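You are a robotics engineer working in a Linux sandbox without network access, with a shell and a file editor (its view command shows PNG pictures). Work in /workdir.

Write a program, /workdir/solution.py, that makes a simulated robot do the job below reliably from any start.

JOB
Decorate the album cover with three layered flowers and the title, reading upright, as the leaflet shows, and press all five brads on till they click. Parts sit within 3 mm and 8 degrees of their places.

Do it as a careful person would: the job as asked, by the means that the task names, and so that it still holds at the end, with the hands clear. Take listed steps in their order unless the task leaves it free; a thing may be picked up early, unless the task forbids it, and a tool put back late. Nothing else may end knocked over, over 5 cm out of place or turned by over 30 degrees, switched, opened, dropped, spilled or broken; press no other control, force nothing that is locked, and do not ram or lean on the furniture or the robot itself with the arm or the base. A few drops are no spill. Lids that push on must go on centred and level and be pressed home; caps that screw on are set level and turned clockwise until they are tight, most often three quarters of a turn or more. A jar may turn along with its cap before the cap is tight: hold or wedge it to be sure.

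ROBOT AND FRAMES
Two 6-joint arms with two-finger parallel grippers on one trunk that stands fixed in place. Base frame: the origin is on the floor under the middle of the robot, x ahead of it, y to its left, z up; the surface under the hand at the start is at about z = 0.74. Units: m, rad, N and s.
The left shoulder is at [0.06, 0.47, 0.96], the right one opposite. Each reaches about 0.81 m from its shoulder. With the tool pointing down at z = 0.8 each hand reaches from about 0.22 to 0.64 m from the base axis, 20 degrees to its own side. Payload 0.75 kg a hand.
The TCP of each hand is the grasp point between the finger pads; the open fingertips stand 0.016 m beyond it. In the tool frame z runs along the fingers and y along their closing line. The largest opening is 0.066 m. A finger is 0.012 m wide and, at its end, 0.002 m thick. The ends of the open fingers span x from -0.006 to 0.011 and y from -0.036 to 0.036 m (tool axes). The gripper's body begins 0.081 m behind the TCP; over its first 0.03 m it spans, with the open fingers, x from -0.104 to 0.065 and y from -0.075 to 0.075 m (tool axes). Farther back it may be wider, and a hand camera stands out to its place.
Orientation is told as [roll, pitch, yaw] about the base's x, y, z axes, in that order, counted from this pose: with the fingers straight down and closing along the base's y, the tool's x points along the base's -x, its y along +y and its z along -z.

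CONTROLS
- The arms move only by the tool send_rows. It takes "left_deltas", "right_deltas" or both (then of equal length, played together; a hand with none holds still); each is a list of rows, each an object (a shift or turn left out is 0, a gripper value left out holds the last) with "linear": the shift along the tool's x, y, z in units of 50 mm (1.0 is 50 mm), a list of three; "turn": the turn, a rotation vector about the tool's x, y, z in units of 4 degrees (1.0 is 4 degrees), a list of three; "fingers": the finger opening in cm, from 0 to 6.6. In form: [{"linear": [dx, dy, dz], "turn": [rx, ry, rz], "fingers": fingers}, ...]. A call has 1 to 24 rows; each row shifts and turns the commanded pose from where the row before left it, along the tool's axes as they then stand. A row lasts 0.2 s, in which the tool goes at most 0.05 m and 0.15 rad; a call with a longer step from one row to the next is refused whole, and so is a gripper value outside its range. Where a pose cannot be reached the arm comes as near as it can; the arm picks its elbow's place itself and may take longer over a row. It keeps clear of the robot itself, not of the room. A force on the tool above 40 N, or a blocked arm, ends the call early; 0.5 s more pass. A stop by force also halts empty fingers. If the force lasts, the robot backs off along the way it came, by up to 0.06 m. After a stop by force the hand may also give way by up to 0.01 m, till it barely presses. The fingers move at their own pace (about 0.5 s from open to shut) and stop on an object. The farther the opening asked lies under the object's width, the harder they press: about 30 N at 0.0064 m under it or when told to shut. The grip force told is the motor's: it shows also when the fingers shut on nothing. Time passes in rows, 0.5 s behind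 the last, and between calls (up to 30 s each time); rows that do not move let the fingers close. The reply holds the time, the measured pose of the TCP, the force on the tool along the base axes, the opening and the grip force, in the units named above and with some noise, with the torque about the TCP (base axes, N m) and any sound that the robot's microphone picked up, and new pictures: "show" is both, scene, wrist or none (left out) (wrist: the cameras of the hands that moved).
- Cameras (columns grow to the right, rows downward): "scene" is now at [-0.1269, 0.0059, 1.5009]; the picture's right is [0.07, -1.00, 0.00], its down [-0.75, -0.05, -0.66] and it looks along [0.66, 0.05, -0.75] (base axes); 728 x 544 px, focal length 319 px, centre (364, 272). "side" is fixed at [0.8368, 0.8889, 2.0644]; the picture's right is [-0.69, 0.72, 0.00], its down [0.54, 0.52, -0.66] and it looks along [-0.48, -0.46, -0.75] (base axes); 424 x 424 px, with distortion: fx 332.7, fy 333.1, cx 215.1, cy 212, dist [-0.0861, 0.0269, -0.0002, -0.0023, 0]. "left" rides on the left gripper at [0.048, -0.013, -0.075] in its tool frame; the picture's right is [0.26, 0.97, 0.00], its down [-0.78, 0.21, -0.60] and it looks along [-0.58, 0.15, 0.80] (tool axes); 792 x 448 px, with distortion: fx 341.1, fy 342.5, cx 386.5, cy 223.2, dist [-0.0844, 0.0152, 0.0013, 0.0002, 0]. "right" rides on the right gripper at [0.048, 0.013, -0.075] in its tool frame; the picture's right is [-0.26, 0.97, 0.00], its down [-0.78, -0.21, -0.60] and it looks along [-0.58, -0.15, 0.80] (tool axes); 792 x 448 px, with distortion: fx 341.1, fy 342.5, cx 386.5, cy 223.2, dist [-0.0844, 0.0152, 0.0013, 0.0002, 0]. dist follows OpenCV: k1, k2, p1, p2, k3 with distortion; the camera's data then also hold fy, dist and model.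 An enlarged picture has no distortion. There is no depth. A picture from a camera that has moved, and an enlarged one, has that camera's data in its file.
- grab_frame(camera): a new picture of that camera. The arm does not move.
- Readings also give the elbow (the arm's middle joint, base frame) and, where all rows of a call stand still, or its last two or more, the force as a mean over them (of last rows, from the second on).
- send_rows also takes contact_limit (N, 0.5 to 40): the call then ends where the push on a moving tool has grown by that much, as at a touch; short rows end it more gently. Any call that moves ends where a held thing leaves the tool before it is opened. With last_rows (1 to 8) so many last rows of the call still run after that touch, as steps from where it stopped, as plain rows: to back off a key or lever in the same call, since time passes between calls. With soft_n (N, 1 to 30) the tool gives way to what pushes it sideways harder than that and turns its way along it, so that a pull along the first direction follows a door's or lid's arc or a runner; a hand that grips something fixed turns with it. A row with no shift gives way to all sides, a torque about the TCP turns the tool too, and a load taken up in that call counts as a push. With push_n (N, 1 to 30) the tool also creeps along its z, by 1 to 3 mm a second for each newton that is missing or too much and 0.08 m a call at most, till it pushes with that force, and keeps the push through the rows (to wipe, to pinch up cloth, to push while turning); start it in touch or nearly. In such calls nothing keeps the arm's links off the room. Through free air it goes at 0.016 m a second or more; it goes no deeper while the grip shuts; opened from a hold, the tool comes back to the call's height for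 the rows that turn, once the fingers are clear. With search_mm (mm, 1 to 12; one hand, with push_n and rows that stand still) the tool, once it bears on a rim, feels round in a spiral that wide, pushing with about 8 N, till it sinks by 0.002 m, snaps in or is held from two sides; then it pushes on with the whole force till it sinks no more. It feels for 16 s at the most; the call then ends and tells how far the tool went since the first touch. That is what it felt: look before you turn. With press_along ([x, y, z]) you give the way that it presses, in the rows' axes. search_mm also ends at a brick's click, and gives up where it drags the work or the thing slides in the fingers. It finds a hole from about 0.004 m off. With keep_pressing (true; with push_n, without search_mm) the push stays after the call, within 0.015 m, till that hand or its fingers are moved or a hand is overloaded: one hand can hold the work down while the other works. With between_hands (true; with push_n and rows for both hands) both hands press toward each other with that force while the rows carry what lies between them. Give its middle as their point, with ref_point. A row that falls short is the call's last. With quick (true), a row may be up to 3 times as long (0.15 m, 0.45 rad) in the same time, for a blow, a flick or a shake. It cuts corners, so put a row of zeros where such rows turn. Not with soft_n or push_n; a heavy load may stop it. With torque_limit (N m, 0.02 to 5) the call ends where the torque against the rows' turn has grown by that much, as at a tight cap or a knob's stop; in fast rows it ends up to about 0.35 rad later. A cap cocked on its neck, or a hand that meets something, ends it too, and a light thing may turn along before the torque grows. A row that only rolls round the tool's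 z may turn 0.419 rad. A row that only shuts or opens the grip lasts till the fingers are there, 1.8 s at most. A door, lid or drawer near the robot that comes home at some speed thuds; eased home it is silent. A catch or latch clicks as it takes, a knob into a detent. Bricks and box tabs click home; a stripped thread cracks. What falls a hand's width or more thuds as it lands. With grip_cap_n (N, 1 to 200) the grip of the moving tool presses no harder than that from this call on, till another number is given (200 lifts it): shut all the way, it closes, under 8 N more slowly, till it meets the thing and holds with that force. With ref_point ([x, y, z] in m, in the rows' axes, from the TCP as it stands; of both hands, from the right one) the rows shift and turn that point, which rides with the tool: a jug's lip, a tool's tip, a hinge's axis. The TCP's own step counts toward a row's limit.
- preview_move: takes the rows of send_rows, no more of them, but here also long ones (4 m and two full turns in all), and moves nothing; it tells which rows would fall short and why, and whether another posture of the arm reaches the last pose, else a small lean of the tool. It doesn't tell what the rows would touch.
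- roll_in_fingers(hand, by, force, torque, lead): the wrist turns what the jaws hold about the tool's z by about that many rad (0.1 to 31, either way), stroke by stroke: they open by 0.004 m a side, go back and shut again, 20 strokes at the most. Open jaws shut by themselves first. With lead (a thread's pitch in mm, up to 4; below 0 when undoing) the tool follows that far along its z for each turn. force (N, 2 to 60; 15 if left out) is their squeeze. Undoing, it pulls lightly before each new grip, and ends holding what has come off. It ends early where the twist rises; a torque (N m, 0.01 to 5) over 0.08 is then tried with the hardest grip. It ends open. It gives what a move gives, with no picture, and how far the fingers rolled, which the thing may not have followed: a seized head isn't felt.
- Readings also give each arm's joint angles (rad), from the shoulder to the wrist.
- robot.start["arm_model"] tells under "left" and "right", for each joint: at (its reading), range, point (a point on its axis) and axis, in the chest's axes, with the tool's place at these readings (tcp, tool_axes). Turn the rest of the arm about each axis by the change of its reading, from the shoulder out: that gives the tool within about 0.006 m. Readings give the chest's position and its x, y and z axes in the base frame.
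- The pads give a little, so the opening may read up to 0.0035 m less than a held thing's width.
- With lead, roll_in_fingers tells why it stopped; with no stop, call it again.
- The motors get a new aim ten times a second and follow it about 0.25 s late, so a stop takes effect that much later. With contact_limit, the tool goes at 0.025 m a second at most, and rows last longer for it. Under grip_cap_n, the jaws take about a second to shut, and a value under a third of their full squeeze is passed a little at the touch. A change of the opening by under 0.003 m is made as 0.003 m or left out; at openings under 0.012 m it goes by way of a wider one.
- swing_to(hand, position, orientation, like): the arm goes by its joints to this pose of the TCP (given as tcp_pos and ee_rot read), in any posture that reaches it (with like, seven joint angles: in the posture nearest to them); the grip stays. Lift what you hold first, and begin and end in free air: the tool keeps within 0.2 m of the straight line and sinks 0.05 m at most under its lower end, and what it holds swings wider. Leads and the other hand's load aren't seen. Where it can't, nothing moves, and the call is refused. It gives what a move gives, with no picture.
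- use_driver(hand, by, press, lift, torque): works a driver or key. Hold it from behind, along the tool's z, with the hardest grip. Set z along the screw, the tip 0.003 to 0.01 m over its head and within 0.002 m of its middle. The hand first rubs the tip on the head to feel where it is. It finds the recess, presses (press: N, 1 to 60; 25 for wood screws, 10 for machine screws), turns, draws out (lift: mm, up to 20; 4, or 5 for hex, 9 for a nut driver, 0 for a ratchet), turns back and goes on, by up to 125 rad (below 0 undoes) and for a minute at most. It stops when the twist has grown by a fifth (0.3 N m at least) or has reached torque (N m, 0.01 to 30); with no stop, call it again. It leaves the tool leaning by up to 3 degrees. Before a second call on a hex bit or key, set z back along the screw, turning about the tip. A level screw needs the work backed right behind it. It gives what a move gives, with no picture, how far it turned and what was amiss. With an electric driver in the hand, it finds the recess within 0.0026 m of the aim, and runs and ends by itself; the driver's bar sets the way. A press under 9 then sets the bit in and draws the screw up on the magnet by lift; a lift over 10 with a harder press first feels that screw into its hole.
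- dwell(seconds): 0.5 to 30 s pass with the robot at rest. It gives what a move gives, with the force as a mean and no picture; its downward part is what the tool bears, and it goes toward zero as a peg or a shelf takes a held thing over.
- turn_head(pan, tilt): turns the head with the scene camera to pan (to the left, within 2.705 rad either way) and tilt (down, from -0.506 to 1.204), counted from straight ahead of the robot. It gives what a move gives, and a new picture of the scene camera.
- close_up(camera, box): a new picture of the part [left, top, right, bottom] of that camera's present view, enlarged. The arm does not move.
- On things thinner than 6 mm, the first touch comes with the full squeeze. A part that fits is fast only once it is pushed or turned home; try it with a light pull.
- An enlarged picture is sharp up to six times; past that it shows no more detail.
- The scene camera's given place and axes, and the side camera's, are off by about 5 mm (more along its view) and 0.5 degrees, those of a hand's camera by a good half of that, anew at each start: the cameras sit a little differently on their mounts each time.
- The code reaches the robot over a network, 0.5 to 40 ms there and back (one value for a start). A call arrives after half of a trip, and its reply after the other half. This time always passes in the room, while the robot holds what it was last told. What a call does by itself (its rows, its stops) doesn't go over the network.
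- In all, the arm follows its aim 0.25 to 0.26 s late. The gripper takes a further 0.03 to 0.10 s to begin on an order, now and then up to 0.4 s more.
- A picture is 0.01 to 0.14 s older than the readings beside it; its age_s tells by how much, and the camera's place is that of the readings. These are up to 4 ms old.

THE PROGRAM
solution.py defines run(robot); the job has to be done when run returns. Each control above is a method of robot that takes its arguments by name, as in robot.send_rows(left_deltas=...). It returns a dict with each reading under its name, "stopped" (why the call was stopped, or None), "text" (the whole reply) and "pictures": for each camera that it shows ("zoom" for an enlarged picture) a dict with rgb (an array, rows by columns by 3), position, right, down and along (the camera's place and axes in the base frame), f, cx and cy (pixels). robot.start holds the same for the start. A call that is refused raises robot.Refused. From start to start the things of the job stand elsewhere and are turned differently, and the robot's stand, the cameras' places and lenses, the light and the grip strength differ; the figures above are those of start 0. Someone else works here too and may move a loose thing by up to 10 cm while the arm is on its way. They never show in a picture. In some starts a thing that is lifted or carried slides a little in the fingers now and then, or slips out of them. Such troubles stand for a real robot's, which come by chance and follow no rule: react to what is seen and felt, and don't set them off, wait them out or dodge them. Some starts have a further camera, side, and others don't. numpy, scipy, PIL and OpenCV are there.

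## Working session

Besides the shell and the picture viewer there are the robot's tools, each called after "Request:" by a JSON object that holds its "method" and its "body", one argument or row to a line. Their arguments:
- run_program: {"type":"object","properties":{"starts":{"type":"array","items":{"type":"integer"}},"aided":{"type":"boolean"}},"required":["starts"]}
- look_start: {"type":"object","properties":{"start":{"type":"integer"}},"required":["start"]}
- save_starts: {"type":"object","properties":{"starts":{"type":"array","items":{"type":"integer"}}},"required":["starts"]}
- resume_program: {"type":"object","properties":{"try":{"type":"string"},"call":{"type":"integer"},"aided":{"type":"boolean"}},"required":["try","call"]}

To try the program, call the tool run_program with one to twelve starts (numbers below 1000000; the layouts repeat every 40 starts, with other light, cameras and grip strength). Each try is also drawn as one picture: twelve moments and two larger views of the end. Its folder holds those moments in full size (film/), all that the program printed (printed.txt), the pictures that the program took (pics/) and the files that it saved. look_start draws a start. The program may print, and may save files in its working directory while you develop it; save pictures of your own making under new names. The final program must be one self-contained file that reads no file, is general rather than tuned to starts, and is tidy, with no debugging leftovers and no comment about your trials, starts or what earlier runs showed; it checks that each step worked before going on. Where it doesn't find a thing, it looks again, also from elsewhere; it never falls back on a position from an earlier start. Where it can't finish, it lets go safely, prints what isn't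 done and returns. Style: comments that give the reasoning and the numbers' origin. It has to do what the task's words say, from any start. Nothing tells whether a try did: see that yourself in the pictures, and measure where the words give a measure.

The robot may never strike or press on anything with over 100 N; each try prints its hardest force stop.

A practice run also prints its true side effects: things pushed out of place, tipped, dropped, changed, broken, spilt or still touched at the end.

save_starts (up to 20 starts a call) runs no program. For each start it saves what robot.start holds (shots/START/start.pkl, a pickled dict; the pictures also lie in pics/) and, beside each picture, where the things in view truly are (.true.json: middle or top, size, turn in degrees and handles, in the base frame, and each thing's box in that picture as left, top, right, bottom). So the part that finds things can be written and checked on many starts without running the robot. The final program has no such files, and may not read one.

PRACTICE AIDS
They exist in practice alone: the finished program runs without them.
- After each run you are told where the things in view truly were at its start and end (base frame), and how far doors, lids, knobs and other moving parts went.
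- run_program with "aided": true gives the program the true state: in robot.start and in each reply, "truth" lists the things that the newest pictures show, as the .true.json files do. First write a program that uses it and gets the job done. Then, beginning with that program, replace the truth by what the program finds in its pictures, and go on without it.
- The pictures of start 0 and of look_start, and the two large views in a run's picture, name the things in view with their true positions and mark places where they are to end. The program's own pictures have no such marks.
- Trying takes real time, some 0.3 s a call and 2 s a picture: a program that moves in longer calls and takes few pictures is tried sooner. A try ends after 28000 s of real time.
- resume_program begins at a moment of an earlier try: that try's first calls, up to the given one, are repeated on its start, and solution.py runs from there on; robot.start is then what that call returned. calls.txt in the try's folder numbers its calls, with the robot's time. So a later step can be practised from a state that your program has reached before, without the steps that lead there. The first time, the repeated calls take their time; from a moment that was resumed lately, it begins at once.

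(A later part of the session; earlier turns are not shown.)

Request:
{"method": "run_program", "body": {
  "starts": [62,61,68,43,70,13,64,42,45,46,47,54],
  "aided": true
}}

```text
start 62: the program ran to its end; ended at 588 s after 248 calls; force stops 0; side effects: none; picture: runs/017_start62/film.png
truly, at the start (base frame, m): large paper rosette middle [0.645, 0.295, 0.772], turned -90.0 degrees; large paper rosette middle [0.465, 0.295, 0.772], turned -90.0 degrees; large paper rosette middle [0.555, 0.295, 0.772], turned -90.0 degrees; medium paper rosette middle [0.465, 0.205, 0.772], turned -90.0 degrees; medium paper rosette middle [0.555, 0.205, 0.772], turned -90.0 degrees; medium paper rosette middle [0.645, 0.205, 0.772], turned -90.0 degrees; small paper rosette middle [0.555, -0.22, 0.772], turned -90.0 degrees; small paper rosette middle [0.645, -0.22, 0.772], turned -90.0 degrees; small paper rosette middle [0.465, -0.22, 0.772], turned -90.0 degrees; title plate middle [0.45, 0.03, 0.77], turned -90.0 degrees; copper brad middle [0.483, -0.116, 0.763], turned 124.0 degrees; copper brad middle [0.681, -0.127, 0.763], turned 71.0 degrees; copper brad middle [0.551, -0.196, 0.763], turned -83.0 degrees; copper brad middle [0.412, -0.206, 0.763], turned 66.0 degrees; copper brad middle [0.438, -0.045, 0.763], turned -44.0 degrees; cover project board middle [0.565, 0.03, 0.757], turned -90.0 degrees
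truly, at the end (base frame, m): large paper rosette middle [0.645, 0.295, 0.772], turned -90.0 degrees; large paper rosette middle [0.654, 0.075, 0.763], turned -90.0 degrees; large paper rosette middle [0.469, -0.071, 0.76], turned -94.0 degrees; medium paper rosette middle [0.465, 0.205, 0.772], turned -90.0 degrees; medium paper rosette middle [0.555, 0.205, 0.772], turned -90.0 degrees; medium paper rosette middle [0.645, 0.205, 0.772], turned -90.0 degrees; small paper rosette middle [0.555, -0.22, 0.772], turned -90.0 degrees; small paper rosette middle [0.645, -0.22, 0.772], turned -90.0 degrees; small paper rosette middle [0.465, -0.22, 0.772], turned -90.0 degrees; title plate middle [0.45, 0.03, 0.77], turned -90.0 degrees; copper brad middle [0.483, -0.116, 0.763], turned 124.0 degrees; copper brad middle [0.681, -0.127, 0.763], turned 71.0 degrees; copper brad middle [0.551, -0.196, 0.763], turned -83.0 degrees; copper brad middle [0.412, -0.206, 0.763], turned 66.0 degrees; copper brad middle [0.438, -0.045, 0.763], turned -44.0 degrees; cover project board middle [0.565, 0.03, 0.757], turned -90.0 degrees
Looking again: the fingers have missed the large red rosette.
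Looking again: the fingers have missed the large red rosette.
Looking again: the right arm did not get through (stopped in row 3 (right hand): the held thing left the tool; the commanded pose is now the measured one).
Looking again: the fingers have missed the large red rosette.
Looking again: the fingers have missed the large red rosette.
Looking again: the right arm did not get through (stopped in row 1 (right hand): the held thing left the tool; the commanded pose is now the measured one).
Looking again: the fingers have missed the large red rosette.
Looking again: the fingers have missed the large red rosette.
ine 1631, in install
    NOTE('trouble', text=str(trouble))
    ~~~~^^^^^^^^^^^^^^^^^^^^^^^^^^^^^^
  File "solution.py", line 1688, in NOTE
    if tag=='trouble' and sum(e['tag']=='trouble' and 'no longer' not in e['text'] for e in LOG)>=8 or Recorder.n>1000 and tag=='move': raise RuntimeError('dev limit')
                                                                                                                                        ^^^^^^^^^^^^^^^^^^^^^^^^^^^^^^^
RuntimeError: dev limit

real 1233 cpu 316 {'swing_to': [11, 29], 'turn_head+pic': [1, 3], 'close_up+pic': [48, 52], 'send_rows': [154, 460], 'send_rows+pic': [34, 134]}

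start 61: the program ran to its end; ended at 1274 s after 654 calls; force stops 0; side effects: none; picture: runs/017_start61/film.png
truly, at the start (base frame, m): large paper rosette middle [0.545, 0.245, 0.772], turned -90.0 degrees; large paper rosette middle [0.365, 0.245, 0.772], turned -90.0 degrees; large paper rosette middle [0.455, 0.245, 0.772], turned -90.0 degrees; medium paper rosette middle [0.365, 0.155, 0.772], turned -90.0 degrees; medium paper rosette middle [0.455, 0.155, 0.772], turned -90.0 degrees; medium paper rosette middle [0.545, 0.155, 0.772], turned -90.0 degrees; small paper rosette middle [0.455, -0.27, 0.772], turned -90.0 degrees; small paper rosette middle [0.545, -0.27, 0.772], turned -90.0 degrees; small paper rosette middle [0.365, -0.27, 0.772], turned -90.0 degrees; title plate middle [0.35, -0.02, 0.77], turned -90.0 degrees; copper brad middle [0.386, -0.146, 0.763], turned 154.0 degrees; copper brad middle [0.645, -0.092, 0.745], turned 61.0 degrees; copper brad middle [0.344, -0.347, 0.763], turned -1.0 degrees; copper brad middle [0.338, -0.121, 0.763], turned 106.0 degrees; copper brad middle [0.647, -0.295, 0.745], turned -112.0 degrees; cover project board middle [0.465, -0.02, 0.757], turned -90.0 degrees
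truly, at the end (base frame, m): large paper rosette middle [0.45, 0.037, 0.763], turned -89.0 degrees; large paper rosette middle [0.555, 0.025, 0.763], turned -89.0 degrees; large paper rosette middle [0.56, -0.076, 0.763], turned -91.0 degrees; medium paper rosette middle [0.45, 0.037, 0.768], turned -89.0 degrees; medium paper rosette middle [0.555, 0.024, 0.768], turned -88.0 degrees; medium paper rosette middle [0.56, -0.075, 0.768], turned -91.0 degrees; small paper rosette middle [0.45, 0.037, 0.772], turned -91.0 degrees; small paper rosette middle [0.554, 0.025, 0.772], turned -88.0 degrees; small paper rosette middle [0.56, -0.076, 0.772], turned -85.0 degrees; title plate middle [0.455, -0.066, 0.763], turned -90.0 degrees; copper brad middle [0.56, -0.075, 0.78], turned 113.0 degrees; copper brad middle [0.637, -0.09, 0.745], turned 75.0 degrees; copper brad middle [0.45, 0.038, 0.78], turned -71.0 degrees; copper brad middle [0.555, 0.025, 0.78], turned 127.0 degrees; copper brad middle [0.455, -0.028, 0.77], turned -35.0 degrees; fern album cover middle [0.505, -0.02, 0.769], turned -90.0 degrees
Looking again: the right arm did not get through (stopped in row 3 (right hand): the held thing left the tool; the commanded pose is now the measured one).
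Looking again: no hand gets at the brad 5.
Looking again: no hand gets at the brad 5.
Looking again: no hand gets at the brad 5.
Looking again: no hand gets at the brad 5.
Looking again: no hand gets at the brad 5.
Looking again: no hand gets at the brad 5.
Looking again: no hand gets at the brad 5.
ine 1631, in install
    NOTE('trouble', text=str(trouble))
    ~~~~^^^^^^^^^^^^^^^^^^^^^^^^^^^^^^
  File "solution.py", line 1688, in NOTE
    if tag=='trouble' and sum(e['tag']=='trouble' and 'no longer' not in e['text'] for e in LOG)>=8 or Recorder.n>1000 and tag=='move': raise RuntimeError('dev limit')
                                                                                                                                        ^^^^^^^^^^^^^^^^^^^^^^^^^^^^^^^
RuntimeError: dev limit

real 2514 cpu 450 {'swing_to': [21, 71], 'turn_head+pic': [1, 3], 'close_up+pic': [60, 62], 'send_rows': [449, 1325], 'send_rows+pic': [123, 331]}

start 68: the program ran to its end; ended at 1427 s after 801 calls; force stops 0; side effects: none; picture: runs/017_start68/film.png
truly, at the start (base frame, m): large paper rosette middle [0.545, 0.295, 0.772], turned -90.0 degrees; large paper rosette middle [0.365, 0.295, 0.772], turned -90.0 degrees; large paper rosette middle [0.455, 0.295, 0.772], turned -90.0 degrees; medium paper rosette middle [0.365, 0.205, 0.772], turned -90.0 degrees; medium paper rosette middle [0.455, 0.205, 0.772], turned -90.0 degrees; medium paper rosette middle [0.545, 0.205, 0.772], turned -90.0 degrees; small paper rosette middle [0.455, -0.22, 0.772], turned -90.0 degrees; small paper rosette middle [0.545, -0.22, 0.772], turned -90.0 degrees; small paper rosette middle [0.365, -0.22, 0.772], turned -90.0 degrees; title plate middle [0.35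, 0.03, 0.77], turned -90.0 degrees; copper brad middle [0.464, -0.106, 0.763], turned -115.0 degrees; cover project board middle [0.465, 0.03, 0.757], turned -90.0 degrees; fern album cover middle [0.505, 0.03, 0.769], turned -90.0 degrees
truly, at the end (base frame, m): large paper rosette middle [0.449, 0.087, 0.763], turned -89.0 degrees; large paper rosette middle [0.554, 0.074, 0.763], turned -90.0 degrees; large paper rosette middle [0.559, -0.026, 0.763], turned -88.0 degrees; medium paper rosette middle [0.449, 0.088, 0.768], turned -90.0 degrees; medium paper rosette middle [0.554, 0.074, 0.768], turned -90.0 degrees; medium paper rosette middle [0.559, -0.026, 0.768], turned 115.0 degrees; small paper rosette middle [0.449, 0.088, 0.772], turned -90.0 degrees; small paper rosette middle [0.554, 0.074, 0.772], turned -90.0 degrees; small paper rosette middle [0.558, -0.025, 0.772], turned -91.0 degrees; title plate middle [0.453, -0.016, 0.763], turned -90.0 degrees; copper brad middle [0.454, 0.022, 0.77], turned 78.0 degrees; copper brad middle [0.554, 0.074, 0.78], turned -85.0 degrees; copper brad middle [0.453, -0.052, 0.77], turned 78.0 degrees; copper brad middle [0.558, -0.026, 0.78], turned 44.0 degrees; copper brad middle [0.449, 0.088, 0.78], turned -113.0 degrees; cloth middle [0.674, 0.533, 0.746], its own corners [[0.536, 0.635, 0.743], [0.535, 0.428, 0.745], [0.825, 0.453, 0.741], [0.812, 0.591, 0.741]], 59% lying open
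Looking again: the right arm did not get through (stopped in row 24 (right hand): the held thing left the tool; the commanded pose is now the measured one).
Looking again: the right arm did not get through (stopped in row 21 (right hand): the held thing left the tool; the commanded pose is now the measured one).
Looking again: the brad 4 is no longer where it was seen.
Looking again: the right arm did not get through (stopped in row 1 (right hand): the held thing left the tool; the commanded pose is now the measured one).
Looking again: the fingers have missed the brad 5.
Looking again: the fingers have missed the brad 5.
real 2846 cpu 415 {'swing_to': [28, 79], 'turn_head+pic': [1, 3], 'close_up+pic': [54, 55], 'send_rows': [577, 1617], 'send_rows+pic': [141, 391]}

start 43: the program ran to its end; ended at 996 s after 655 calls; force stops 0; side effects: none; picture: runs/017_start43/film.png
truly, at the start (base frame, m): large paper rosette middle [0.595, 0.195, 0.772], turned -90.0 degrees; large paper rosette middle [0.415, 0.195, 0.772], turned -90.0 degrees; large paper rosette middle [0.505, 0.195, 0.772], turned -90.0 degrees; medium paper rosette middle [0.415, 0.105, 0.772], turned -90.0 degrees; medium paper rosette middle [0.505, 0.105, 0.772], turned -90.0 degrees; medium paper rosette middle [0.595, 0.105, 0.772], turned -90.0 degrees; small paper rosette middle [0.505, -0.32, 0.772], turned -90.0 degrees; small paper rosette middle [0.595, -0.32, 0.772], turned -90.0 degrees; small paper rosette middle [0.415, -0.32, 0.772], turned -90.0 degrees; title plate middle [0.4, -0.07, 0.77], turned -90.0 degrees; copper brad middle [0.547, -0.277, 0.763], turned -24.0 degrees; copper brad middle [0.371, -0.166, 0.763], turned 97.0 degrees; copper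 brad middle [0.379, -0.346, 0.763], turned -171.0 degrees; copper brad middle [0.638, -0.373, 0.763], turned -135.0 degrees; copper brad middle [0.38, -0.303, 0.763], turned 7.0 degrees; cover project board middle [0.515, -0.07, 0.757], turned -90.0 degrees
truly, at the end (base frame, m): large paper rosette middle [0.5, -0.013, 0.765], turned -90.0 degrees; large paper rosette middle [0.605, -0.025, 0.765], turned -89.0 degrees; large paper rosette middle [0.61, -0.125, 0.768], turned -91.0 degrees; medium paper rosette middle [0.5, -0.012, 0.769], turned -90.0 degrees; medium paper rosette middle [0.605, -0.025, 0.77], turned -89.0 degrees; medium paper rosette middle [0.61, -0.125, 0.772], turned -91.0 degrees; small paper rosette middle [0.5, -0.013, 0.774], turned -90.0 degrees; small paper rosette middle [0.605, -0.025, 0.774], turned -91.0 degrees; small paper rosette middle [0.61, -0.124, 0.777], turned -91.0 degrees; title plate middle [0.505, -0.116, 0.767], turned -89.0 degrees; copper brad middle [0.5, -0.012, 0.782], turned 16.0 degrees; copper brad middle [0.605, -0.025, 0.782], turned -172.0 degrees; copper brad middle [0.506, -0.153, 0.775], turned -112.0 degrees; copper brad middle [0.61, -0.125, 0.785], turned -93.0 degrees; copper brad middle [0.505, -0.079, 0.773], turned 79.0 degrees; cloth middle [0.724, 0.433, 0.746], its own corners [[0.586, 0.536, 0.743], [0.585, 0.328, 0.745], [0.875, 0.353, 0.741], [0.861, 0.492, 0.741]], 59% lying open
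Looking again: the right arm did not get through (stopped in row 3 (right hand): the held thing left the tool; the commanded pose is now the measured one).
real 2187 cpu 184 {'swing_to': [14, 43], 'turn_head+pic': [1, 3], 'close_up+pic': [18, 18], 'send_rows': [492, 1344], 'send_rows+pic': [130, 363]}

start 70: the program ran to its end; ended at 915 s after 621 calls; force stops 0; side effects: none; picture: runs/017_start70/film.png
truly, at the start (base frame, m): large paper rosette middle [0.595, 0.145, 0.772], turned -90.0 degrees; large paper rosette middle [0.415, 0.145, 0.772], turned -90.0 degrees; large paper rosette middle [0.505, 0.145, 0.772], turned -90.0 degrees; medium paper rosette middle [0.415, 0.055, 0.772], turned -90.0 degrees; medium paper rosette middle [0.505, 0.055, 0.772], turned -90.0 degrees; medium paper rosette middle [0.595, 0.055, 0.772], turned -90.0 degrees; small paper rosette middle [0.505, -0.37, 0.772], turned -90.0 degrees; small paper rosette middle [0.595, -0.37, 0.772], turned -90.0 degrees; small paper rosette middle [0.415, -0.37, 0.772], turned -90.0 degrees; title plate middle [0.4, -0.12, 0.77], turned -90.0 degrees; copper brad middle [0.416, -0.332, 0.763], turned 100.0 degrees; copper brad middle [0.63, -0.256, 0.763], turned -138.0 degrees; copper brad middle [0.643, -0.37, 0.763], turned -91.0 degrees; copper brad middle [0.549, -0.327, 0.763], turned -89.0 degrees; copper brad middle [0.67, -0.281, 0.763], turned -179.0 degrees; cover project board middle [0.515, -0.12, 0.757], turned -90.0 degrees
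truly, at the end (base frame, m): large paper rosette middle [0.5, -0.062, 0.763], turned -89.0 degrees; large paper rosette middle [0.605, -0.075, 0.763], turned -90.0 degrees; large paper rosette middle [0.61, -0.175, 0.763], turned -90.0 degrees; medium paper rosette middle [0.5, -0.062, 0.768], turned -89.0 degrees; medium paper rosette middle [0.606, -0.075, 0.768], turned -90.0 degrees; medium paper rosette middle [0.61, -0.175, 0.768], turned -90.0 degrees; small paper rosette middle [0.5, -0.062, 0.772], turned -89.0 degrees; title plate middle [0.505, -0.166, 0.763], turned -90.0 degrees; copper brad middle [0.505, -0.202, 0.77], turned -132.0 degrees; copper brad middle [0.5, -0.062, 0.78], turned -59.0 degrees; copper brad middle [0.505, -0.128, 0.77], turned -82.0 degrees; cover project board middle [0.515, -0.12, 0.757], turned -90.0 degrees; fern album cover middle [0.555, -0.12, 0.769], turned -90.0 degrees
Looking again: the brad 2 does not click.
Looking again: the brad 2 does not go onto its post.
real 2249 cpu 192 {'swing_to': [13, 42], 'turn_head+pic': [1, 2], 'close_up+pic': [24, 24], 'send_rows': [456, 1340], 'send_rows+pic': [127, 372]}

start 13: the program ran to its end; ended at 869 s after 546 calls; force stops 0; side effects: none; picture: runs/017_start13/film.png
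truly, at the start (base frame, m): large paper rosette middle [0.545, 0.245, 0.772], turned -90.0 degrees; large paper rosette middle [0.365, 0.245, 0.772], turned -90.0 degrees; large paper rosette middle [0.455, 0.245, 0.772], turned -90.0 degrees; medium paper rosette middle [0.365, 0.155, 0.772], turned -90.0 degrees; medium paper rosette middle [0.455, 0.155, 0.772], turned -90.0 degrees; medium paper rosette middle [0.545, 0.155, 0.772], turned -90.0 degrees; small paper rosette middle [0.455, -0.27, 0.772], turned -90.0 degrees; small paper rosette middle [0.545, -0.27, 0.772], turned -90.0 degrees; small paper rosette middle [0.365, -0.27, 0.772], turned -90.0 degrees; title plate middle [0.35, -0.02, 0.77], turned -90.0 degrees; copper brad middle [0.317, -0.191, 0.763], turned 114.0 degrees; copper brad middle [0.354, -0.159, 0.763], turned 39.0 degrees; copper brad middle [0.302, -0.232, 0.763], turned 72.0 degrees; copper brad middle [0.446, -0.156, 0.763], turned 29.0 degrees; copper brad middle [0.627, -0.184, 0.763], turned 117.0 degrees; cover project board middle [0.465, -0.02, 0.757], turned -90.0 degrees
truly, at the end (base frame, m): large paper rosette middle [0.449, 0.038, 0.763], turned -89.0 degrees; large paper rosette middle [0.555, 0.025, 0.763], turned -90.0 degrees; large paper rosette middle [0.56, -0.074, 0.763], turned -91.0 degrees; medium paper rosette middle [0.449, 0.038, 0.768], turned -89.0 degrees; medium paper rosette middle [0.555, 0.025, 0.768], turned -89.0 degrees; medium paper rosette middle [0.56, -0.075, 0.768], turned -91.0 degrees; small paper rosette middle [0.449, 0.038, 0.772], turned -90.0 degrees; small paper rosette middle [0.554, 0.026, 0.772], turned -90.0 degrees; small paper rosette middle [0.559, -0.075, 0.772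], turned -89.0 degrees; title plate middle [0.455, -0.064, 0.763], turned -90.0 degrees; copper brad middle [0.455, -0.028, 0.77], turned 173.0 degrees; copper brad middle [0.555, 0.025, 0.78], turned 69.0 degrees; copper brad middle [0.455, -0.102, 0.77], turned 100.0 degrees; copper brad middle [0.45, 0.038, 0.78], turned 59.0 degrees; copper brad middle [0.56, -0.075, 0.78], turned 127.0 degrees; cloth middle [0.674, 0.483, 0.746], its own corners [[0.536, 0.586, 0.743], [0.535, 0.378, 0.745], [0.825, 0.403, 0.741], [0.811, 0.542, 0.741]], 59% lying open
Looking again: the brad 5 does not click.
real 1780 cpu 173 {'swing_to': [15, 45], 'turn_head+pic': [1, 3], 'close_up+pic': [18, 18], 'send_rows': [399, 971], 'send_rows+pic': [113, 317]}

start 64: the program ran to its end; ended at 861 s after 568 calls; force stops 0; side effects: none; picture: runs/017_start64/film.png
truly, at the start (base frame, m): large paper rosette middle [0.545, 0.295, 0.772], turned -90.0 degrees; large paper rosette middle [0.365, 0.295, 0.772], turned -90.0 degrees; large paper rosette middle [0.455, 0.295, 0.772], turned -90.0 degrees; medium paper rosette middle [0.365, 0.205, 0.772], turned -90.0 degrees; medium paper rosette middle [0.455, 0.205, 0.772], turned -90.0 degrees; medium paper rosette middle [0.545, 0.205, 0.772], turned -90.0 degrees; small paper rosette middle [0.455, -0.22, 0.772], turned -90.0 degrees; small paper rosette middle [0.545, -0.22, 0.772], turned -90.0 degrees; small paper rosette middle [0.365, -0.22, 0.772], turned -90.0 degrees; title plate middle [0.35, 0.03, 0.77], turned -90.0 degrees; copper brad middle [0.485, -0.191, 0.763], turned -180.0 degrees; copper brad middle [0.343, -0.064, 0.763], turned 55.0 degrees; copper brad middle [0.586, -0.153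, 0.763], turned 114.0 degrees; copper brad middle [0.311, -0.245, 0.763], turned 156.0 degrees; copper brad middle [0.415, -0.184, 0.763], turned -101.0 degrees; cover project board middle [0.465, 0.03, 0.757], turned -90.0 degrees
truly, at the end (base frame, m): large paper rosette middle [0.45, 0.087, 0.763], turned -88.0 degrees; large paper rosette middle [0.555, 0.075, 0.763], turned -89.0 degrees; large paper rosette middle [0.56, -0.025, 0.763], turned -91.0 degrees; medium paper rosette middle [0.449, 0.088, 0.768], turned -89.0 degrees; medium paper rosette middle [0.554, 0.074, 0.768], turned -89.0 degrees; medium paper rosette middle [0.559, -0.026, 0.768], turned -90.0 degrees; small paper rosette middle [0.449, 0.088, 0.772], turned -92.0 degrees; small paper rosette middle [0.555, 0.074, 0.772], turned -90.0 degrees; small paper rosette middle [0.559, -0.026, 0.772], turned -87.0 degrees; title plate middle [0.454, -0.016, 0.763], turned -90.0 degrees; copper brad middle [0.449, 0.087, 0.78], turned -110.0 degrees; copper brad middle [0.554, 0.074, 0.78], turned 77.0 degrees; copper brad middle [0.454, -0.053, 0.77], turned -153.0 degrees; copper brad middle [0.454, 0.021, 0.77], turned -57.0 degrees; cloth middle [0.674, 0.533, 0.746], its own corners [[0.536, 0.635, 0.743], [0.535, 0.428, 0.745], [0.825, 0.453, 0.741], [0.812, 0.591, 0.741]], 59% lying open
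real 1704 cpu 137 {'swing_to': [20, 61], 'turn_head+pic': [1, 3], 'close_up+pic': [12, 11], 'send_rows': [416, 998], 'send_rows+pic': [119, 312]}

start 42: the program ran to its end; ended at 830 s after 572 calls; force stops 0; side effects: none; picture: runs/017_start42/film.png
truly, at the start (base frame, m): large paper rosette middle [0.545, 0.345, 0.772], turned -90.0 degrees; large paper rosette middle [0.365, 0.345, 0.772], turned -90.0 degrees; large paper rosette middle [0.455, 0.345, 0.772], turned -90.0 degrees; medium paper rosette middle [0.365, 0.255, 0.772], turned -90.0 degrees; medium paper rosette middle [0.455, 0.255, 0.772], turned -90.0 degrees; medium paper rosette middle [0.545, 0.255, 0.772], turned -90.0 degrees; small paper rosette middle [0.455, -0.17, 0.772], turned -90.0 degrees; small paper rosette middle [0.545, -0.17, 0.772], turned -90.0 degrees; small paper rosette middle [0.365, -0.17, 0.772], turned -90.0 degrees; title plate middle [0.35, 0.08, 0.77], turned -90.0 degrees; copper brad middle [0.547, -0.047, 0.763], turned -80.0 degrees; copper brad middle [0.312, -0.231, 0.763], turned 83.0 degrees; copper brad middle [0.626, -0.153, 0.763], turned -109.0 degrees; copper brad middle [0.357, -0.059, 0.763], turned 81.0 degrees; copper brad middle [0.494, -0.106, 0.763], turned -19.0 degrees; cover project board middle [0.465, 0.08, 0.757], turned -90.0 degrees
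truly, at the end (base frame, m): large paper rosette middle [0.45, 0.138, 0.763], turned -90.0 degrees; large paper rosette middle [0.555, 0.126, 0.763], turned -89.0 degrees; large paper rosette middle [0.56, 0.025, 0.763], turned -90.0 degrees; medium paper rosette middle [0.45, 0.138, 0.768], turned -90.0 degrees; medium paper rosette middle [0.554, 0.125, 0.768], turned -90.0 degrees; medium paper rosette middle [0.56, 0.025, 0.768], turned -91.0 degrees; small paper rosette middle [0.45, 0.139, 0.772], turned -91.0 degrees; small paper rosette middle [0.555, 0.125, 0.772], turned -91.0 degrees; small paper rosette middle [0.56, 0.025, 0.772], turned -91.0 degrees; title plate middle [0.454, 0.036, 0.763], turned -90.0 degrees; copper brad middle [0.455, 0.072, 0.77], turned -62.0 degrees; copper brad middle [0.45, 0.138, 0.78], turned 64.0 degrees; copper brad middle [0.555, 0.125, 0.78], turned 110.0 degrees; copper brad middle [0.455, -0.002, 0.77], turned -9.0 degrees; cloth middle [0.674, 0.583, 0.746], its own corners [[0.536, 0.685, 0.743], [0.535, 0.478, 0.745], [0.825, 0.503, 0.741], [0.812, 0.641, 0.741]], 59% lying open; cover project board middle [0.465, 0.08, 0.757], turned -90.0 degrees
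real 1737 cpu 145 {'swing_to': [18, 49], 'turn_head+pic': [1, 3], 'close_up+pic': [12, 14], 'send_rows': [423, 977], 'send_rows+pic': [118, 323]}

start 45: the program ran to its end; ended at 818 s after 513 calls; force stops 0; side effects: none; picture: runs/017_start45/film.png
truly, at the start (base frame, m): large paper rosette middle [0.595, 0.245, 0.772], turned -90.0 degrees; large paper rosette middle [0.415, 0.245, 0.772], turned -90.0 degrees; large paper rosette middle [0.505, 0.245, 0.772], turned -90.0 degrees; medium paper rosette middle [0.415, 0.155, 0.772], turned -90.0 degrees; medium paper rosette middle [0.505, 0.155, 0.772], turned -90.0 degrees; medium paper rosette middle [0.595, 0.155, 0.772], turned -90.0 degrees; small paper rosette middle [0.505, -0.27, 0.772], turned -90.0 degrees; small paper rosette middle [0.595, -0.27, 0.772], turned -90.0 degrees; small paper rosette middle [0.415, -0.27, 0.772], turned -90.0 degrees; title plate middle [0.4, -0.02, 0.77], turned -90.0 degrees; copper brad middle [0.42, -0.109, 0.763], turned -69.0 degrees; copper brad middle [0.366, -0.133, 0.763], turned -159.0 degrees; copper brad middle [0.49, -0.156, 0.763], turned 36.0 degrees; copper brad middle [0.647, -0.306, 0.763], turned 4.0 degrees; copper brad middle [0.641, -0.206, 0.763], turned -135.0 degrees; cover project board middle [0.515, -0.02, 0.757], turned -90.0 degrees
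truly, at the end (base frame, m): large paper rosette middle [0.5, 0.037, 0.763], turned -90.0 degrees; large paper rosette middle [0.604, 0.025, 0.763], turned -90.0 degrees; large paper rosette middle [0.609, -0.075, 0.763], turned -90.0 degrees; medium paper rosette middle [0.5, 0.038, 0.768], turned -91.0 degrees; medium paper rosette middle [0.604, 0.024, 0.768], turned -88.0 degrees; medium paper rosette middle [0.61, -0.075, 0.768], turned -92.0 degrees; small paper rosette middle [0.5, 0.037, 0.772], turned -91.0 degrees; small paper rosette middle [0.605, 0.024, 0.772], turned -91.0 degrees; small paper rosette middle [0.609, -0.076, 0.772], turned -89.0 degrees; title plate middle [0.504, -0.066, 0.763], turned -90.0 degrees; copper brad middle [0.505, -0.103, 0.77], turned -90.0 degrees; copper brad middle [0.605, 0.024, 0.78], turned -148.0 degrees; copper brad middle [0.505, -0.029, 0.77], turned 57.0 degrees; copper brad middle [0.5, 0.037, 0.78], turned 74.0 degrees; cloth middle [0.724, 0.483, 0.746], its own corners [[0.586, 0.585, 0.743], [0.585, 0.378, 0.745], [0.875, 0.403, 0.741], [0.862, 0.541, 0.741]], 59% lying open
real 1633 cpu 132 {'swing_to': [18, 54], 'turn_head+pic': [1, 3], 'close_up+pic': [12, 15], 'send_rows': [369, 899], 'send_rows+pic': [113, 314]}

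start 46: the program ran to its end; ended at 874 s after 598 calls; force stops 0; side effects: none; picture: runs/017_start46/film.png
truly, at the start (base frame, m): large paper rosette middle [0.595, 0.345, 0.772], turned -90.0 degrees; large paper rosette middle [0.415, 0.345, 0.772], turned -90.0 degrees; large paper rosette middle [0.505, 0.345, 0.772], turned -90.0 degrees; medium paper rosette middle [0.415, 0.255, 0.772], turned -90.0 degrees; medium paper rosette middle [0.505, 0.255, 0.772], turned -90.0 degrees; medium paper rosette middle [0.595, 0.255, 0.772], turned -90.0 degrees; small paper rosette middle [0.505, -0.17, 0.772], turned -90.0 degrees; small paper rosette middle [0.595, -0.17, 0.772], turned -90.0 degrees; small paper rosette middle [0.415, -0.17, 0.772], turned -90.0 degrees; title plate middle [0.4, 0.08, 0.77], turned -90.0 degrees; copper brad middle [0.37, -0.073, 0.763], turned -85.0 degrees; copper brad middle [0.421, -0.022, 0.763], turned 170.0 degrees; copper brad middle [0.383, -0.234, 0.763], turned 54.0 degrees; copper brad middle [0.653, -0.197, 0.763], turned 158.0 degrees; copper brad middle [0.476, -0.142, 0.763], turned -102.0 degrees; cover project board middle [0.515, 0.08, 0.757], turned -90.0 degrees
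truly, at the end (base frame, m): large paper rosette middle [0.499, 0.138, 0.763], turned -89.0 degrees; large paper rosette middle [0.604, 0.124, 0.763], turned -90.0 degrees; large paper rosette middle [0.609, 0.024, 0.763], turned -91.0 degrees; medium paper rosette middle [0.5, 0.137, 0.768], turned -90.0 degrees; medium paper rosette middle [0.605, 0.125, 0.768], turned -89.0 degrees; medium paper rosette middle [0.609, 0.025, 0.768], turned -91.0 degrees; small paper rosette middle [0.499, 0.138, 0.772], turned -91.0 degrees; small paper rosette middle [0.604, 0.125, 0.772], turned -91.0 degrees; title plate middle [0.504, 0.035, 0.763], turned -91.0 degrees; copper brad middle [0.499, 0.138, 0.78], turned -99.0 degrees; copper brad middle [0.504, 0.072, 0.77], turned 151.0 degrees; copper brad middle [0.504, -0.002, 0.77], turned -73.0 degrees
Looking again: the brad 2 is no longer where it was seen.
real 1803 cpu 160 {'swing_to': [16, 40], 'turn_head+pic': [1, 2], 'close_up+pic': [18, 19], 'send_rows': [444, 1017], 'send_rows+pic': [119, 322]}

start 47: the program ran to its end; ended at 922 s after 584 calls; force stops 0; side effects: none; picture: runs/017_start47/film.png
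truly, at the start (base frame, m): large paper rosette middle [0.595, 0.245, 0.772], turned -90.0 degrees; large paper rosette middle [0.415, 0.245, 0.772], turned -90.0 degrees; large paper rosette middle [0.505, 0.245, 0.772], turned -90.0 degrees; medium paper rosette middle [0.415, 0.155, 0.772], turned -90.0 degrees; medium paper rosette middle [0.505, 0.155, 0.772], turned -90.0 degrees; medium paper rosette middle [0.595, 0.155, 0.772], turned -90.0 degrees; small paper rosette middle [0.505, -0.27, 0.772], turned -90.0 degrees; small paper rosette middle [0.595, -0.27, 0.772], turned -90.0 degrees; small paper rosette middle [0.415, -0.27, 0.772], turned -90.0 degrees; title plate middle [0.4, -0.02, 0.77], turned -90.0 degrees; copper brad middle [0.387, -0.162, 0.763], turned -41.0 degrees; copper brad middle [0.433, -0.242, 0.763], turned -13.0 degrees; copper brad middle [0.67, -0.293, 0.763], turned 179.0 degrees; copper brad middle [0.676, -0.176, 0.763], turned -42.0 degrees; copper brad middle [0.422, -0.15, 0.763], turned -84.0 degrees; cover project board middle [0.515, -0.02, 0.757], turned -90.0 degrees
truly, at the end (base frame, m): large paper rosette middle [0.499, 0.037, 0.763], turned -90.0 degrees; large paper rosette middle [0.604, 0.025, 0.763], turned -90.0 degrees; large paper rosette middle [0.609, -0.075, 0.763], turned -91.0 degrees; medium paper rosette middle [0.499, 0.037, 0.768], turned -90.0 degrees; medium paper rosette middle [0.604, 0.025, 0.768], turned -89.0 degrees; medium paper rosette middle [0.61, -0.075, 0.768], turned -91.0 degrees; small paper rosette middle [0.499, 0.037, 0.772], turned -90.0 degrees; small paper rosette middle [0.604, 0.024, 0.772], turned -89.0 degrees; title plate middle [0.504, -0.066, 0.763],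 turned -90.0 degrees; copper brad middle [0.604, 0.025, 0.78], turned -19.0 degrees; copper brad middle [0.504, -0.029, 0.77], turned 38.0 degrees; copper brad middle [0.505, -0.103, 0.77], turned -71.0 degrees; copper brad middle [0.499, 0.037, 0.78], turned 6.0 degrees; cloth middle [0.724, 0.483, 0.746], its own corners [[0.586, 0.585, 0.743], [0.585, 0.378, 0.745], [0.875, 0.403, 0.741], [0.862, 0.541, 0.741]], 59% lying open
real 1977 cpu 150 {'swing_to': [20, 66], 'turn_head+pic': [1, 5], 'close_up+pic': [12, 22], 'send_rows': [429, 1151], 'send_rows+pic': [122, 349]}

start 54: the program ran to its end; ended at 822 s after 590 calls; force stops 0; side effects: none; picture: runs/017_start54/film.png
truly, at the start (base frame, m): large paper rosette middle [0.495, 0.145, 0.772], turned -90.0 degrees; large paper rosette middle [0.315, 0.145, 0.772], turned -90.0 degrees; large paper rosette middle [0.405, 0.145, 0.772], turned -90.0 degrees; medium paper rosette middle [0.315, 0.055, 0.772], turned -90.0 degrees; medium paper rosette middle [0.405, 0.055, 0.772], turned -90.0 degrees; medium paper rosette middle [0.495, 0.055, 0.772], turned -90.0 degrees; small paper rosette middle [0.405, -0.37, 0.772], turned -90.0 degrees; small paper rosette middle [0.495, -0.37, 0.772], turned -90.0 degrees; small paper rosette middle [0.315, -0.37, 0.772], turned -90.0 degrees; title plate middle [0.3, -0.12, 0.77], turned -90.0 degrees; copper brad middle [0.416, -0.251, 0.763], turned 83.0 degrees; copper brad middle [0.316, -0.333, 0.763], turned 94.0 degrees; copper brad middle [0.578, -0.329, 0.763], turned -90.0 degrees; copper brad middle [0.497, -0.327, 0.763], turned 72.0 degrees; copper brad middle [0.506, -0.25, 0.763], turned -80.0 degrees; cover project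 board middle [0.415, -0.12, 0.757], turned -90.0 degrees
truly, at the end (base frame, m): large paper rosette middle [0.4, -0.063, 0.763], turned -90.0 degrees; large paper rosette middle [0.505, -0.076, 0.763], turned -90.0 degrees; large paper rosette middle [0.51, -0.176, 0.763], turned -91.0 degrees; medium paper rosette middle [0.4, -0.063, 0.768], turned -90.0 degrees; medium paper rosette middle [0.505, -0.076, 0.768], turned -90.0 degrees; medium paper rosette middle [0.51, -0.176, 0.768], turned -91.0 degrees; small paper rosette middle [0.4, -0.063, 0.772], turned -90.0 degrees; small paper rosette middle [0.505, -0.076, 0.772], turned -150.0 degrees; small paper rosette middle [0.51, -0.176, 0.772], turned -91.0 degrees; title plate middle [0.405, -0.166, 0.763], turned -90.0 degrees; copper brad middle [0.405, -0.129, 0.77], turned 93.0 degrees; copper brad middle [0.405, -0.203, 0.77], turned 94.0 degrees; copper brad middle [0.505, -0.076, 0.78], turned -50.0 degrees; copper brad middle [0.51, -0.176, 0.78], turned -80.0 degrees; cloth middle [0.624, 0.383, 0.746], its own corners [[0.486, 0.485, 0.743], [0.485, 0.278, 0.745], [0.775, 0.303, 0.741], [0.762, 0.441, 0.741]], 59% lying open; cover project board middle [0.415, -0.12, 0.757], turned -90.0 degrees
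real 1732 cpu 132 {'swing_to': [11, 36], 'turn_head+pic': [1, 3], 'close_up+pic': [12, 15], 'send_rows': [449, 1016], 'send_rows+pic': [117, 313]}
```

```bash
cd /workdir; ls; wc -l src/*.py; ls dev; ls runs 2>/dev/null | tail -15; ls -d */ 
```

```text
dev
pics
runs
shots
solution.py
src
start0
view
  106 src/a_geometry.py
  291 src/b_arm.py
  192 src/c_view.py
  420 src/d_parts.py
  191 src/e_plan.py
  481 src/f_job.py
 1681 total
an1.py
an10.py
an11.py
an12.py
an13.py
an2.py
an3.py
an4.py
an5.py
an6.py
an7.py
an8.py
an9.py
bh.py
build.py
ed.py
env.py
heads.pkl
lib0.py
map0.pkl
ortho.py
plot.py
rec.py
show.py
sk.py
summ.py
summ2.py
t1.py
t10.py
t11.py
t12.py
t2.py
t3.py
t4.py
t5.py
t6.py
t7.py
t8.py
t9.py
tile.py
tl.py
vis0.py
x1.py
x2.py
yw.py
016_start33
016_start35
016_start38
017_start13
017_start42
017_start43
017_start45
017_start46
017_start47
017_start54
017_start61
017_start62
017_start64
017_start68
017_start70
dev/
pics/
runs/
shots/
src/
start0/
view/
```

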